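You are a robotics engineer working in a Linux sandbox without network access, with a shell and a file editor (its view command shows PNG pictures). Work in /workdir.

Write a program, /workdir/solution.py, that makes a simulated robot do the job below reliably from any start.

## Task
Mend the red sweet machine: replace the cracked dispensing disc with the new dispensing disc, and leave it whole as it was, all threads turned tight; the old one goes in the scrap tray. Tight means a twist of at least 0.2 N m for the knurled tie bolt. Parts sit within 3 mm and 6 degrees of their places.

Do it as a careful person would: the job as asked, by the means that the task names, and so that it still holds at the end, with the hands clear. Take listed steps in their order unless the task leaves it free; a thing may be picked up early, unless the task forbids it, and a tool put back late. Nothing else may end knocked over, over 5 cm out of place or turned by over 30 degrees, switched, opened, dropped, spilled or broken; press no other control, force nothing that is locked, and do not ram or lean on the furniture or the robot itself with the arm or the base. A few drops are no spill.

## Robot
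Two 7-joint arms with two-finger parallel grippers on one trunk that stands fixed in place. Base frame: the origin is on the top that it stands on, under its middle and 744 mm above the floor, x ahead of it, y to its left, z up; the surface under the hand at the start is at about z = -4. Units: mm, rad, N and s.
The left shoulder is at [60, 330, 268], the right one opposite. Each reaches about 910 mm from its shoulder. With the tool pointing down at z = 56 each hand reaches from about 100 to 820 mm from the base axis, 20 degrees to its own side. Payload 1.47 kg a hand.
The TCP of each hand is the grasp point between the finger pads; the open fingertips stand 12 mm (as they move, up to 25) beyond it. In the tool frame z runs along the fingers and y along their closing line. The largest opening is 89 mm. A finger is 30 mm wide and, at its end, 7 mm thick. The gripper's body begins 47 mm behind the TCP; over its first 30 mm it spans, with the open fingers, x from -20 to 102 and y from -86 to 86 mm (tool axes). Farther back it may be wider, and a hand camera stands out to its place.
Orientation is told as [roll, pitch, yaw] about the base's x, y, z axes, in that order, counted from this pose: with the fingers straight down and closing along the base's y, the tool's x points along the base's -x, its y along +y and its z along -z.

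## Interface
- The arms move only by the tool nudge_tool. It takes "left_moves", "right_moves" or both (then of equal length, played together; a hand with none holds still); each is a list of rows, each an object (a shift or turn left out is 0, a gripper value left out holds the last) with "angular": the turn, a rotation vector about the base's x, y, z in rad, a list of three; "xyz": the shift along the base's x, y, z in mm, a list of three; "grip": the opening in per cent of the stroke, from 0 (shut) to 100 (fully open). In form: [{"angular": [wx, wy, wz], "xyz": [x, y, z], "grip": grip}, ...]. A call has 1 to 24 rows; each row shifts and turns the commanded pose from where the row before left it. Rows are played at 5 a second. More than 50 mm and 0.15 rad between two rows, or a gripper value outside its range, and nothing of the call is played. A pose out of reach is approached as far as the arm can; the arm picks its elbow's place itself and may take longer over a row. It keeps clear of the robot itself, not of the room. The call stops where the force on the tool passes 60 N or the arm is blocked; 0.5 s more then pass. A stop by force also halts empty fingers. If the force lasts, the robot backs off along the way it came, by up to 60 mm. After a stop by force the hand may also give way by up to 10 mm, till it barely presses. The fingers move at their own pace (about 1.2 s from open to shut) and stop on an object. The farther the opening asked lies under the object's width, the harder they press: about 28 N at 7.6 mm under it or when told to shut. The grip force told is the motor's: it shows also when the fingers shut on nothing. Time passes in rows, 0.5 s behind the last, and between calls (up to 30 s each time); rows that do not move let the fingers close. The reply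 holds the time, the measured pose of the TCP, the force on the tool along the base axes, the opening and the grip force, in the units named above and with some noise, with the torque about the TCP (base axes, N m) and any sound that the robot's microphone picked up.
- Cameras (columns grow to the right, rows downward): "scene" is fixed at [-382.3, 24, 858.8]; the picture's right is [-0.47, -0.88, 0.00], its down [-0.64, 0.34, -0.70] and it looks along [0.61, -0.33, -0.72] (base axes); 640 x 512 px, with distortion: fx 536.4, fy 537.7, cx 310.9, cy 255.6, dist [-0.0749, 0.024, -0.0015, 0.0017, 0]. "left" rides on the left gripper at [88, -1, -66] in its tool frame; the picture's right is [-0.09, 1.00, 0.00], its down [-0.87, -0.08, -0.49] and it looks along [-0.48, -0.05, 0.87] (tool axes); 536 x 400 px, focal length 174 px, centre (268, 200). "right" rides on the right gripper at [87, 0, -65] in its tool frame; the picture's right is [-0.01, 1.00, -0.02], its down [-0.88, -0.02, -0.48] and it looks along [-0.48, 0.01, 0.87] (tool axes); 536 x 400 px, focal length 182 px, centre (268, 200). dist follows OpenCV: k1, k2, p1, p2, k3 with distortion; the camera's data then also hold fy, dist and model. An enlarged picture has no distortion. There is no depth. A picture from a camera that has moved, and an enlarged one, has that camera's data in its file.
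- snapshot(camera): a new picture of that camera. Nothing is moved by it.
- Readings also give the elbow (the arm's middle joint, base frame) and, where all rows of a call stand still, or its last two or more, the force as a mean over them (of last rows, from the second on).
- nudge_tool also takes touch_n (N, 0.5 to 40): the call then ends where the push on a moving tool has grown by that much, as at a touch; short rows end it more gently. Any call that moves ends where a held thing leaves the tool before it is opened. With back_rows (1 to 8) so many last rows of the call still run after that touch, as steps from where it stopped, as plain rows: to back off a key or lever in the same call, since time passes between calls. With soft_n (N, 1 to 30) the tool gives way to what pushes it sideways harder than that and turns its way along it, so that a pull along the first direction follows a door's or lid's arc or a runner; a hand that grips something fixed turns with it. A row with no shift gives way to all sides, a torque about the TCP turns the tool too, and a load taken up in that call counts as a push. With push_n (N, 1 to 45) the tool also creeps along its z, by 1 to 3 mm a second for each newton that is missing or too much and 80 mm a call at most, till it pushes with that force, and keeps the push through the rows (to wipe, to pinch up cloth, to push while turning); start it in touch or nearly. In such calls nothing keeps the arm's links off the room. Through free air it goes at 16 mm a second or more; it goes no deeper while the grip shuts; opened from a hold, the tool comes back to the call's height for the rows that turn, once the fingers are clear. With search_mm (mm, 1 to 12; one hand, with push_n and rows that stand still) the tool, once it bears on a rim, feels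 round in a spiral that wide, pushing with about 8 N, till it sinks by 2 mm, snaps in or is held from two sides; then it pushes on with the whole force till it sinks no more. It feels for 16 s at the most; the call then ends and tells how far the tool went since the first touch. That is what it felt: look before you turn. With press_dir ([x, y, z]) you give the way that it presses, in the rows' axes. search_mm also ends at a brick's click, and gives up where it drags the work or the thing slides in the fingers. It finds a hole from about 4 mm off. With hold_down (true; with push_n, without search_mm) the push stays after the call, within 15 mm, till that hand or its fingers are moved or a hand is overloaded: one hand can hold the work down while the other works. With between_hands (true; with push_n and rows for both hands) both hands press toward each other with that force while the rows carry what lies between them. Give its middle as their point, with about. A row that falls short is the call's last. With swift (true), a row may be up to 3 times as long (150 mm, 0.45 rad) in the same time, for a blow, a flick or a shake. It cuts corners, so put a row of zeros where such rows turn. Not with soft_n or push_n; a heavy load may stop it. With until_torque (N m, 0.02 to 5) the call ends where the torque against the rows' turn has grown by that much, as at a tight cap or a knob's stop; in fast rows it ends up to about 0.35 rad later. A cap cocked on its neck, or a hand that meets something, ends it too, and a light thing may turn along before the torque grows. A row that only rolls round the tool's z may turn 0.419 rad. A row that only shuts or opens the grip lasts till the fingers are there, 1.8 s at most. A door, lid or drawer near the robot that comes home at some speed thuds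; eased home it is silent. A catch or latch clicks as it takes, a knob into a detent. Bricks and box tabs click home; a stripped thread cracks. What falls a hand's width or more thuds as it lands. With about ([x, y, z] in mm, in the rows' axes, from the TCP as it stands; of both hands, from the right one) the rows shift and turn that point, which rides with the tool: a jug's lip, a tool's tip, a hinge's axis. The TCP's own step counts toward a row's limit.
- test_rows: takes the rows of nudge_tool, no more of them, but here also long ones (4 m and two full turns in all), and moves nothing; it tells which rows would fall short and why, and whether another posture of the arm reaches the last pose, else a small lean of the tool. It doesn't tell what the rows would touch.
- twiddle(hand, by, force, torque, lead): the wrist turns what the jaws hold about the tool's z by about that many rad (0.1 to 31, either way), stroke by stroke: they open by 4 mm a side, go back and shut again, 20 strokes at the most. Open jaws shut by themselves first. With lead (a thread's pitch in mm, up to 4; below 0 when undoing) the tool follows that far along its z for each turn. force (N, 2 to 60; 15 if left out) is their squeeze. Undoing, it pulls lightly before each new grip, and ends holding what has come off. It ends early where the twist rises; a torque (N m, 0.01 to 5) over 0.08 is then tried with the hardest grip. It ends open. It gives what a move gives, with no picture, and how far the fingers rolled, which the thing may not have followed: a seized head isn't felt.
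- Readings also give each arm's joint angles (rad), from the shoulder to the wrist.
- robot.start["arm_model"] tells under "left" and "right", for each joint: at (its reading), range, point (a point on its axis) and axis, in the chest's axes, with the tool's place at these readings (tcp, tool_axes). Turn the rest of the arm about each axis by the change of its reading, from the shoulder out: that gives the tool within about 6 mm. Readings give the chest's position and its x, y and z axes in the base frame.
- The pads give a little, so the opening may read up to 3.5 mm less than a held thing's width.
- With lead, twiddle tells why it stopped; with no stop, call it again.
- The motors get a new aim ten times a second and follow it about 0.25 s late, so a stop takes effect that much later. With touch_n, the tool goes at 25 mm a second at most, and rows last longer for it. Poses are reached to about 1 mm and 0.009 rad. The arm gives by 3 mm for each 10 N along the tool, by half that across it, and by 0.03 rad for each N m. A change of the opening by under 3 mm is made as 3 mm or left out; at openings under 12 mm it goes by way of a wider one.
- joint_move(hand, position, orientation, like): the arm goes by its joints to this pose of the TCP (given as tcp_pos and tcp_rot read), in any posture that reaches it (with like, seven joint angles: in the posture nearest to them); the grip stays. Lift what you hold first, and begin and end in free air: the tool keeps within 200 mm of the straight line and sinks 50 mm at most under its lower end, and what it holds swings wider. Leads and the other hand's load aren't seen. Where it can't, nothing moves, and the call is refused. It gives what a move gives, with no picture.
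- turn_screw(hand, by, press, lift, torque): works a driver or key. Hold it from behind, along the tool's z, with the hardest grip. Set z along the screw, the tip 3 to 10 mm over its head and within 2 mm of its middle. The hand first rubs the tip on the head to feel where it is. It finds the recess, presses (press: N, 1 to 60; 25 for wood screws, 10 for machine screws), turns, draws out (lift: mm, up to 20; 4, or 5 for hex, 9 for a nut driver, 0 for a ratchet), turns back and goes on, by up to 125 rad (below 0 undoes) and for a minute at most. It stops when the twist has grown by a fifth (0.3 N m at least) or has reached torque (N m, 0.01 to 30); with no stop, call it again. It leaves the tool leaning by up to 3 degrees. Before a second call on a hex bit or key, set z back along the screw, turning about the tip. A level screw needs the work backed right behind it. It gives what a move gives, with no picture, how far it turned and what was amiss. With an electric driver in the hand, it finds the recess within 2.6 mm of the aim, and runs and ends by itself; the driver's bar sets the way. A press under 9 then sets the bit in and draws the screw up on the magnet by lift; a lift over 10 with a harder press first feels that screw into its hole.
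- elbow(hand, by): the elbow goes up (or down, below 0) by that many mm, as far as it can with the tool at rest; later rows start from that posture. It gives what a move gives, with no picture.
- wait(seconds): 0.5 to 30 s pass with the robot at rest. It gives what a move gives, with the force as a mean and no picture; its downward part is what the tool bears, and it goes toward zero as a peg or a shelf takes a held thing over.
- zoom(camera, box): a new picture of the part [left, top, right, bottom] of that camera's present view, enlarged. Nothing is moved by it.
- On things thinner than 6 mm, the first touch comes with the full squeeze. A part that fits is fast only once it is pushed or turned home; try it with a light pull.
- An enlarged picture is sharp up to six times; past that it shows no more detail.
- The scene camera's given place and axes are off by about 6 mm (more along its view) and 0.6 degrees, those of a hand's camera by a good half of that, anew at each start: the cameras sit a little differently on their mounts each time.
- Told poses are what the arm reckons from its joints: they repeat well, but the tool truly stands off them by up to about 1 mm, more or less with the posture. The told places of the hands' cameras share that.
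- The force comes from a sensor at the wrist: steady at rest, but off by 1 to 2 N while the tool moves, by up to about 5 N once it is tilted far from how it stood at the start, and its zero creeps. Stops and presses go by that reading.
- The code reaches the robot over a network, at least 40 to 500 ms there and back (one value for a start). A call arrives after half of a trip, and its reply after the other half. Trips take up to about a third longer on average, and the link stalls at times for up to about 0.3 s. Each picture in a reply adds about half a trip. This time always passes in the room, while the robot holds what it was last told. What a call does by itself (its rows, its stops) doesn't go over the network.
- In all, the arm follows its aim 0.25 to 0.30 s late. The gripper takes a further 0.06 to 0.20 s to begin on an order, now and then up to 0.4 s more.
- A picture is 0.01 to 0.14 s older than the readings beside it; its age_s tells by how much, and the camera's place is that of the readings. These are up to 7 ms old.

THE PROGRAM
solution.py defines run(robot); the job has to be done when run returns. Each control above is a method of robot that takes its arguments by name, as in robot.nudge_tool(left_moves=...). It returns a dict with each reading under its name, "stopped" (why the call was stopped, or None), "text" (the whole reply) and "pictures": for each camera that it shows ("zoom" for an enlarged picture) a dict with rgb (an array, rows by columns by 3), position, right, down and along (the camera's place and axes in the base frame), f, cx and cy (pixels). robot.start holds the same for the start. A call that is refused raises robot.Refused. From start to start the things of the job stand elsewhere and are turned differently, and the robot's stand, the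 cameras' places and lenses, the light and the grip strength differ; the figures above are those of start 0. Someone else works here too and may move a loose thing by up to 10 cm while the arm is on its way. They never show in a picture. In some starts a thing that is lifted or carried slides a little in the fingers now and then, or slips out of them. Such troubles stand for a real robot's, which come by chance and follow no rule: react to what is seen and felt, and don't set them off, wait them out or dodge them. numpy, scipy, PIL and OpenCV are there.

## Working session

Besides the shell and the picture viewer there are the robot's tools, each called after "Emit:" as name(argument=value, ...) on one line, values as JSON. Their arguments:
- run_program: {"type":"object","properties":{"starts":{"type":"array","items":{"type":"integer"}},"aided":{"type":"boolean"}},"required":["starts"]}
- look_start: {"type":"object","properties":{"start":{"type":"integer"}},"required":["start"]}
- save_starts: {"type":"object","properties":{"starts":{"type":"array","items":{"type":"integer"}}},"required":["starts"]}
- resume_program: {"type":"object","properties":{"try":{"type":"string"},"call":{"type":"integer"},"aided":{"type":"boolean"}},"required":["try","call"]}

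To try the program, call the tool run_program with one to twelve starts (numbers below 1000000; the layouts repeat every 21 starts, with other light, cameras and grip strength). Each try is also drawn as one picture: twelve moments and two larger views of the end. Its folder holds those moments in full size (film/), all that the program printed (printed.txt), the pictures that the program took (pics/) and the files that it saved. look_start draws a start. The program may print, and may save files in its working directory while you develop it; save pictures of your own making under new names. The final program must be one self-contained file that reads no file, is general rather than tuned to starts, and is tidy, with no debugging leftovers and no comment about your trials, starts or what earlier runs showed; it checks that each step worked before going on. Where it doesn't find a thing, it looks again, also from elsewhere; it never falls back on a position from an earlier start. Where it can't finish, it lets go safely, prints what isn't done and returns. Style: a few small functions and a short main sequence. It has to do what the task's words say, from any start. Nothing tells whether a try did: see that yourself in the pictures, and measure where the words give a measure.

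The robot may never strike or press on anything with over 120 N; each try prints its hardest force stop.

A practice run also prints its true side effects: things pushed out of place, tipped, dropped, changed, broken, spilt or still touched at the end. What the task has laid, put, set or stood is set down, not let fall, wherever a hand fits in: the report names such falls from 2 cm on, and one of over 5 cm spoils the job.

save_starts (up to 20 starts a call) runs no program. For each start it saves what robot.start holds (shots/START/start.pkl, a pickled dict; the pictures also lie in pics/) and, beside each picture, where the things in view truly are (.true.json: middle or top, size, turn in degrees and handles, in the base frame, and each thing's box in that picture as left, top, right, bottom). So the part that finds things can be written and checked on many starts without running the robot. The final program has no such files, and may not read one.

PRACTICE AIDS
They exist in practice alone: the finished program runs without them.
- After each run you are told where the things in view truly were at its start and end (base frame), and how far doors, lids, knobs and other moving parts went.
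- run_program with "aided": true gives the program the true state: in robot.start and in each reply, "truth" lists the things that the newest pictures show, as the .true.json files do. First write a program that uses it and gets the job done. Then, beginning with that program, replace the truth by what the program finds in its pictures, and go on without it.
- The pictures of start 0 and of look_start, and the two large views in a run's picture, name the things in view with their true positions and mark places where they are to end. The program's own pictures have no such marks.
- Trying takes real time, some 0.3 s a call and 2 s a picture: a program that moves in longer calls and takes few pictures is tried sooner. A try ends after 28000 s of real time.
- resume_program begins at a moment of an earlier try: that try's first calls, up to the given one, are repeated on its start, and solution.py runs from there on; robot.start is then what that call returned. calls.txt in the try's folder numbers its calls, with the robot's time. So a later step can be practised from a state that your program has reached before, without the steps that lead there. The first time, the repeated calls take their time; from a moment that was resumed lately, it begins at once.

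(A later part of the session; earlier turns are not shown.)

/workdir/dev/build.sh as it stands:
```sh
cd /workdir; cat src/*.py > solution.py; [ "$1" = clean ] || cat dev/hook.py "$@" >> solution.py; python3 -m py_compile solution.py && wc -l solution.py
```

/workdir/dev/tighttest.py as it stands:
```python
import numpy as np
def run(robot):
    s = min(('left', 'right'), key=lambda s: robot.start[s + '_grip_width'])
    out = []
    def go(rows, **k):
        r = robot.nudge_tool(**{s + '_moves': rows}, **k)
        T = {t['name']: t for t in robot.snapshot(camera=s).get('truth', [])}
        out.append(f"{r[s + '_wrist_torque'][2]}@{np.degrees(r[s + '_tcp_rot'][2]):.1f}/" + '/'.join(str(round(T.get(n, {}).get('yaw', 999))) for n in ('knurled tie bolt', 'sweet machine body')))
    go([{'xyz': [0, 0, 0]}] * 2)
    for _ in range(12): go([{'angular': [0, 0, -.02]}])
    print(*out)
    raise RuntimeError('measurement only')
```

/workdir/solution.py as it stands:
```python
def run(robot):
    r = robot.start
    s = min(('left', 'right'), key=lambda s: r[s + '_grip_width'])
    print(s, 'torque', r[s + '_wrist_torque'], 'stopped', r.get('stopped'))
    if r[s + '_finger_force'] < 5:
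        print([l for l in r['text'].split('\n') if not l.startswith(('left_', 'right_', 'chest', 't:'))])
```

Emit:
resume_program(try="043_start174", call=349)

```text
start 174: the program ran to its end; ended at 676 s after 0 calls; force stops 0; side effects: gum bolt is still touched; picture: runs/046_start174/film.png
truly, at the start (base frame, mm): sweet machine body middle [588.0, 271.0, 45.0], turned 152.0 degrees; new dispensing disc middle [378.0, 247.0, 4.0], turned -49.0 degrees; brush plate middle [584.0, 264.0, 96.0], turned 152.0 degrees; globe collar middle [584.0, 264.0, 87.0], turned 152.0 degrees; sweet machine globe middle [584.0, 264.0, 135.0], turned 152.0 degrees; sweet machine lid middle [584.0, 264.0, 187.0], turned 152.0 degrees; knurled tie bolt middle [584.0, 264.0, 153.0], turned 152.0 degrees; cracked dispensing disc middle [584.0, 264.0, 84.0], turned 152.0 degrees; gum scrap top [186.0, 91.0, -6.0], turned -167.0 degrees; scrap tray middle [186.0, 91.0, 4.0], turned -167.0 degrees
truly, at the end (base frame, mm): sweet machine body middle [587.0, 271.0, 45.0], turned 151.0 degrees; new dispensing disc middle [583.0, 264.0, 84.0], turned -89.0 degrees; brush plate middle [583.0, 264.0, 96.0], turned 152.0 degrees; globe collar middle [582.0, 264.0, 87.0], turned 152.0 degrees; sweet machine globe middle [582.0, 265.0, 135.0], turned 151.0 degrees; sweet machine lid middle [583.0, 265.0, 187.0], turned 148.0 degrees; knurled tie bolt middle [583.0, 264.0, 153.0], turned 121.0 degrees; cracked dispensing disc middle [188.0, 90.0, 8.0], turned -7.0 degrees; gum scrap top [186.0, 90.0, -6.0], turned -167.0 degrees; leaflet middle [702.0, -85.0, 130.0], turned 173.0 degrees
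left torque [-0.08, 0.1, 0.28] stopped None
```

Emit:
resume_program(try="043_start175", call=331)

```text
start 175: the program ran to its end; ended at 647 s after 0 calls; force stops 0; side effects: gum bolt is still touched; picture: runs/047_start175/film.png
truly, at the start (base frame, mm): sweet machine body middle [210.0, 186.0, 56.0], turned -114.0 degrees; new dispensing disc middle [108.0, -6.0, 14.0], turned -109.0 degrees; brush plate middle [217.0, 182.0, 109.0], turned -114.0 degrees; globe collar middle [217.0, 182.0, 100.0], turned -114.0 degrees; sweet machine globe middle [217.0, 182.0, 150.0], turned -114.0 degrees; sweet machine lid middle [217.0, 182.0, 204.0], turned -114.0 degrees; knurled tie bolt middle [217.0, 182.0, 169.0], turned -114.0 degrees; gum scrap top [217.0, -116.0, 3.0], turned -112.0 degrees; leaflet middle [498.0, 432.0, 142.0], turned -106.0 degrees
truly, at the end (base frame, mm): sweet machine body middle [211.0, 189.0, 56.0], turned -126.0 degrees; brush plate middle [218.0, 184.0, 109.0], turned -125.0 degrees; globe collar middle [219.0, 183.0, 100.0], turned -125.0 degrees; sweet machine globe middle [218.0, 183.0, 150.0], turned -124.0 degrees; sweet machine lid middle [218.0, 184.0, 204.0], turned -125.0 degrees; knurled tie bolt middle [218.0, 184.0, 169.0], turned 58.0 degrees; cracked dispensing disc middle [218.0, -115.0, 18.0], turned -72.0 degrees; gum scrap top [217.0, -116.0, 3.0], turned -112.0 degrees; scrap tray middle [217.0, -116.0, 15.0], turned -112.0 degrees; leaflet middle [498.0, 432.0, 142.0], turned -106.0 degrees
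left torque [-0.04, 0.19, 0.28] stopped None
```

Emit:
resume_program(try="043_start177", call=330)

```text
start 177: the program ran to its end; ended at 630 s after 0 calls; force stops 0; side effects: gum bolt is still touched; picture: runs/048_start177/film.png
truly, at the start (base frame, mm): sweet machine body middle [472.0, 49.0, 52.0], turned 31.0 degrees; new dispensing disc middle [527.0, 387.0, 9.0], turned 62.0 degrees; brush plate middle [468.0, 57.0, 106.0], turned 31.0 degrees; globe collar middle [468.0, 57.0, 96.0], turned 31.0 degrees; sweet machine globe middle [468.0, 57.0, 147.0], turned 31.0 degrees; sweet machine lid middle [468.0, 57.0, 202.0], turned 31.0 degrees; knurled tie bolt middle [468.0, 57.0, 166.0], turned 31.0 degrees; cracked dispensing disc middle [468.0, 57.0, 94.0], turned 31.0 degrees; gum scrap top [391.0, 531.0, -2.0], turned 101.0 degrees; leaflet middle [218.0, 23.0, 136.0], turned 78.0 degrees
truly, at the end (base frame, mm): sweet machine body middle [472.0, 49.0, 52.0], turned 31.0 degrees; new dispensing disc middle [468.0, 56.0, 94.0], turned 151.0 degrees; brush plate middle [468.0, 57.0, 106.0], turned 31.0 degrees; globe collar middle [468.0, 55.0, 96.0], turned 31.0 degrees; sweet machine globe middle [468.0, 55.0, 147.0], turned 31.0 degrees; sweet machine lid middle [468.0, 56.0, 202.0], turned 31.0 degrees; knurled tie bolt middle [468.0, 56.0, 166.0], turned -42.0 degrees; cracked dispensing disc middle [389.0, 533.0, 12.0], turned 121.0 degrees; gum scrap top [391.0, 531.0, -2.0], turned 101.0 degrees; leaflet middle [218.0, 23.0, 136.0], turned 78.0 degrees
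left torque [0.14, -0.05, -0.13] stopped stopped in row 10 (left hand): the torque grew by the amount asked; the commanded pose is now the measured one
```

```bash
cd /workdir && cp dev/tighttest.py solution.py && grep -h "until_torque': 0\.[3-9]" runs/03[056]_*/log.txt | sed -E 's/.* T \[([^]]*)\] w [0-9.]+ ?(.{0,18}).*/\1 | \2/' | awk '{print $3, $5, $7, $8}' | sort -n | tr '\n' ';'
```

```text
-0.36 stopped row 13;-0.33 stopped row 19;-0.32 stopped row 20;-0.31 stopped row 13;-0.27 stopped row 10;-0.26 stopped row 20;-0.22 stopped row 10;-0.22 stopped row 15;-0.21 stopped row 10;-0.21 stopped row 15;-0.21 stopped row 9;-0.2 stopped row 10;-0.2 stopped row 11;-0.2 stopped row 18;-0.19 stopped row 16;-0.18 stopped row 9;-0.17 stopped row 11;-0.16 stopped row 14;-0.15 stopped row 14;-0.15 stopped row 20;-0.14 stopped row 17;-0.12 stopped row 13;-0.12 stopped row 15;-0.09 stopped row 11;-0.06 stopped row 20;-0.01 stopped row 22;0. stopped row 10;0.01 stopped row 15;0.03 stopped row 11;0.1 stopped row 24;0.14   ;0.21   ;0.28   ;0.36   ;
```

Emit:
resume_program(try="043_start177", call=330, aided=true)

```text
start 177: the program crashed; ended at 642 s after 26 calls; force stops 0; side effects: gum bolt is still touched; picture: runs/049_start177/film.png
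truly, at the start (base frame, mm): sweet machine body middle [472.0, 49.0, 52.0], turned 31.0 degrees; new dispensing disc middle [527.0, 387.0, 9.0], turned 62.0 degrees; brush plate middle [468.0, 57.0, 106.0], turned 31.0 degrees; globe collar middle [468.0, 57.0, 96.0], turned 31.0 degrees; sweet machine globe middle [468.0, 57.0, 147.0], turned 31.0 degrees; sweet machine lid middle [468.0, 57.0, 202.0], turned 31.0 degrees; knurled tie bolt middle [468.0, 57.0, 166.0], turned 31.0 degrees; cracked dispensing disc middle [468.0, 57.0, 94.0], turned 31.0 degrees; gum scrap top [391.0, 531.0, -2.0], turned 101.0 degrees; leaflet middle [218.0, 23.0, 136.0], turned 78.0 degrees
truly, at the end (base frame, mm): sweet machine body middle [472.0, 49.0, 52.0], turned 31.0 degrees; new dispensing disc middle [468.0, 56.0, 94.0], turned 151.0 degrees; brush plate middle [468.0, 57.0, 106.0], turned 31.0 degrees; globe collar middle [468.0, 55.0, 96.0], turned 31.0 degrees; sweet machine globe middle [468.0, 55.0, 147.0], turned 30.0 degrees; sweet machine lid middle [468.0, 56.0, 202.0], turned 31.0 degrees; knurled tie bolt middle [468.0, 56.0, 166.0], turned -52.0 degrees; cracked dispensing disc middle [389.0, 533.0, 12.0], turned 121.0 degrees; gum scrap top [391.0, 531.0, -2.0], turned 101.0 degrees; leaflet middle [218.0, 23.0, 136.0], turned 78.0 degrees
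-0.1@-70.5/-42/31 0.31@-70.5/-42/31 0.41@-71.8/-43/31 0.31@-72.7/-44/31 0.46@-73.9/-46/31 0.4@-75.1/-47/31 0.43@-76.1/-48/31 0.49@-77.1/-48/31 0.48@-78.4/-49/31 0.51@-79.7/-50/31 0.54@-80.5/-50/31 0.51@-81.7/-51/31 0.53@-82.9/-52/31
Traceback (most recent call last):
  File "solution.py", line 12, in run
    raise RuntimeError('measurement only')
RuntimeError: measurement only
```

```bash
cd /workdir && bash dev/build.sh clean && cmp solution.py runs/043_start168/solution.py && echo identical-to-tested && grep -nE "open\(|truth|pickle|print\(" solution.py
```

```text
1341 solution.py
identical-to-tested
1322:            print(f"Mishap: {trouble}.")
1341:        print("Not done:", step.__name__.replace("_", " "), "the", thing.name)
```

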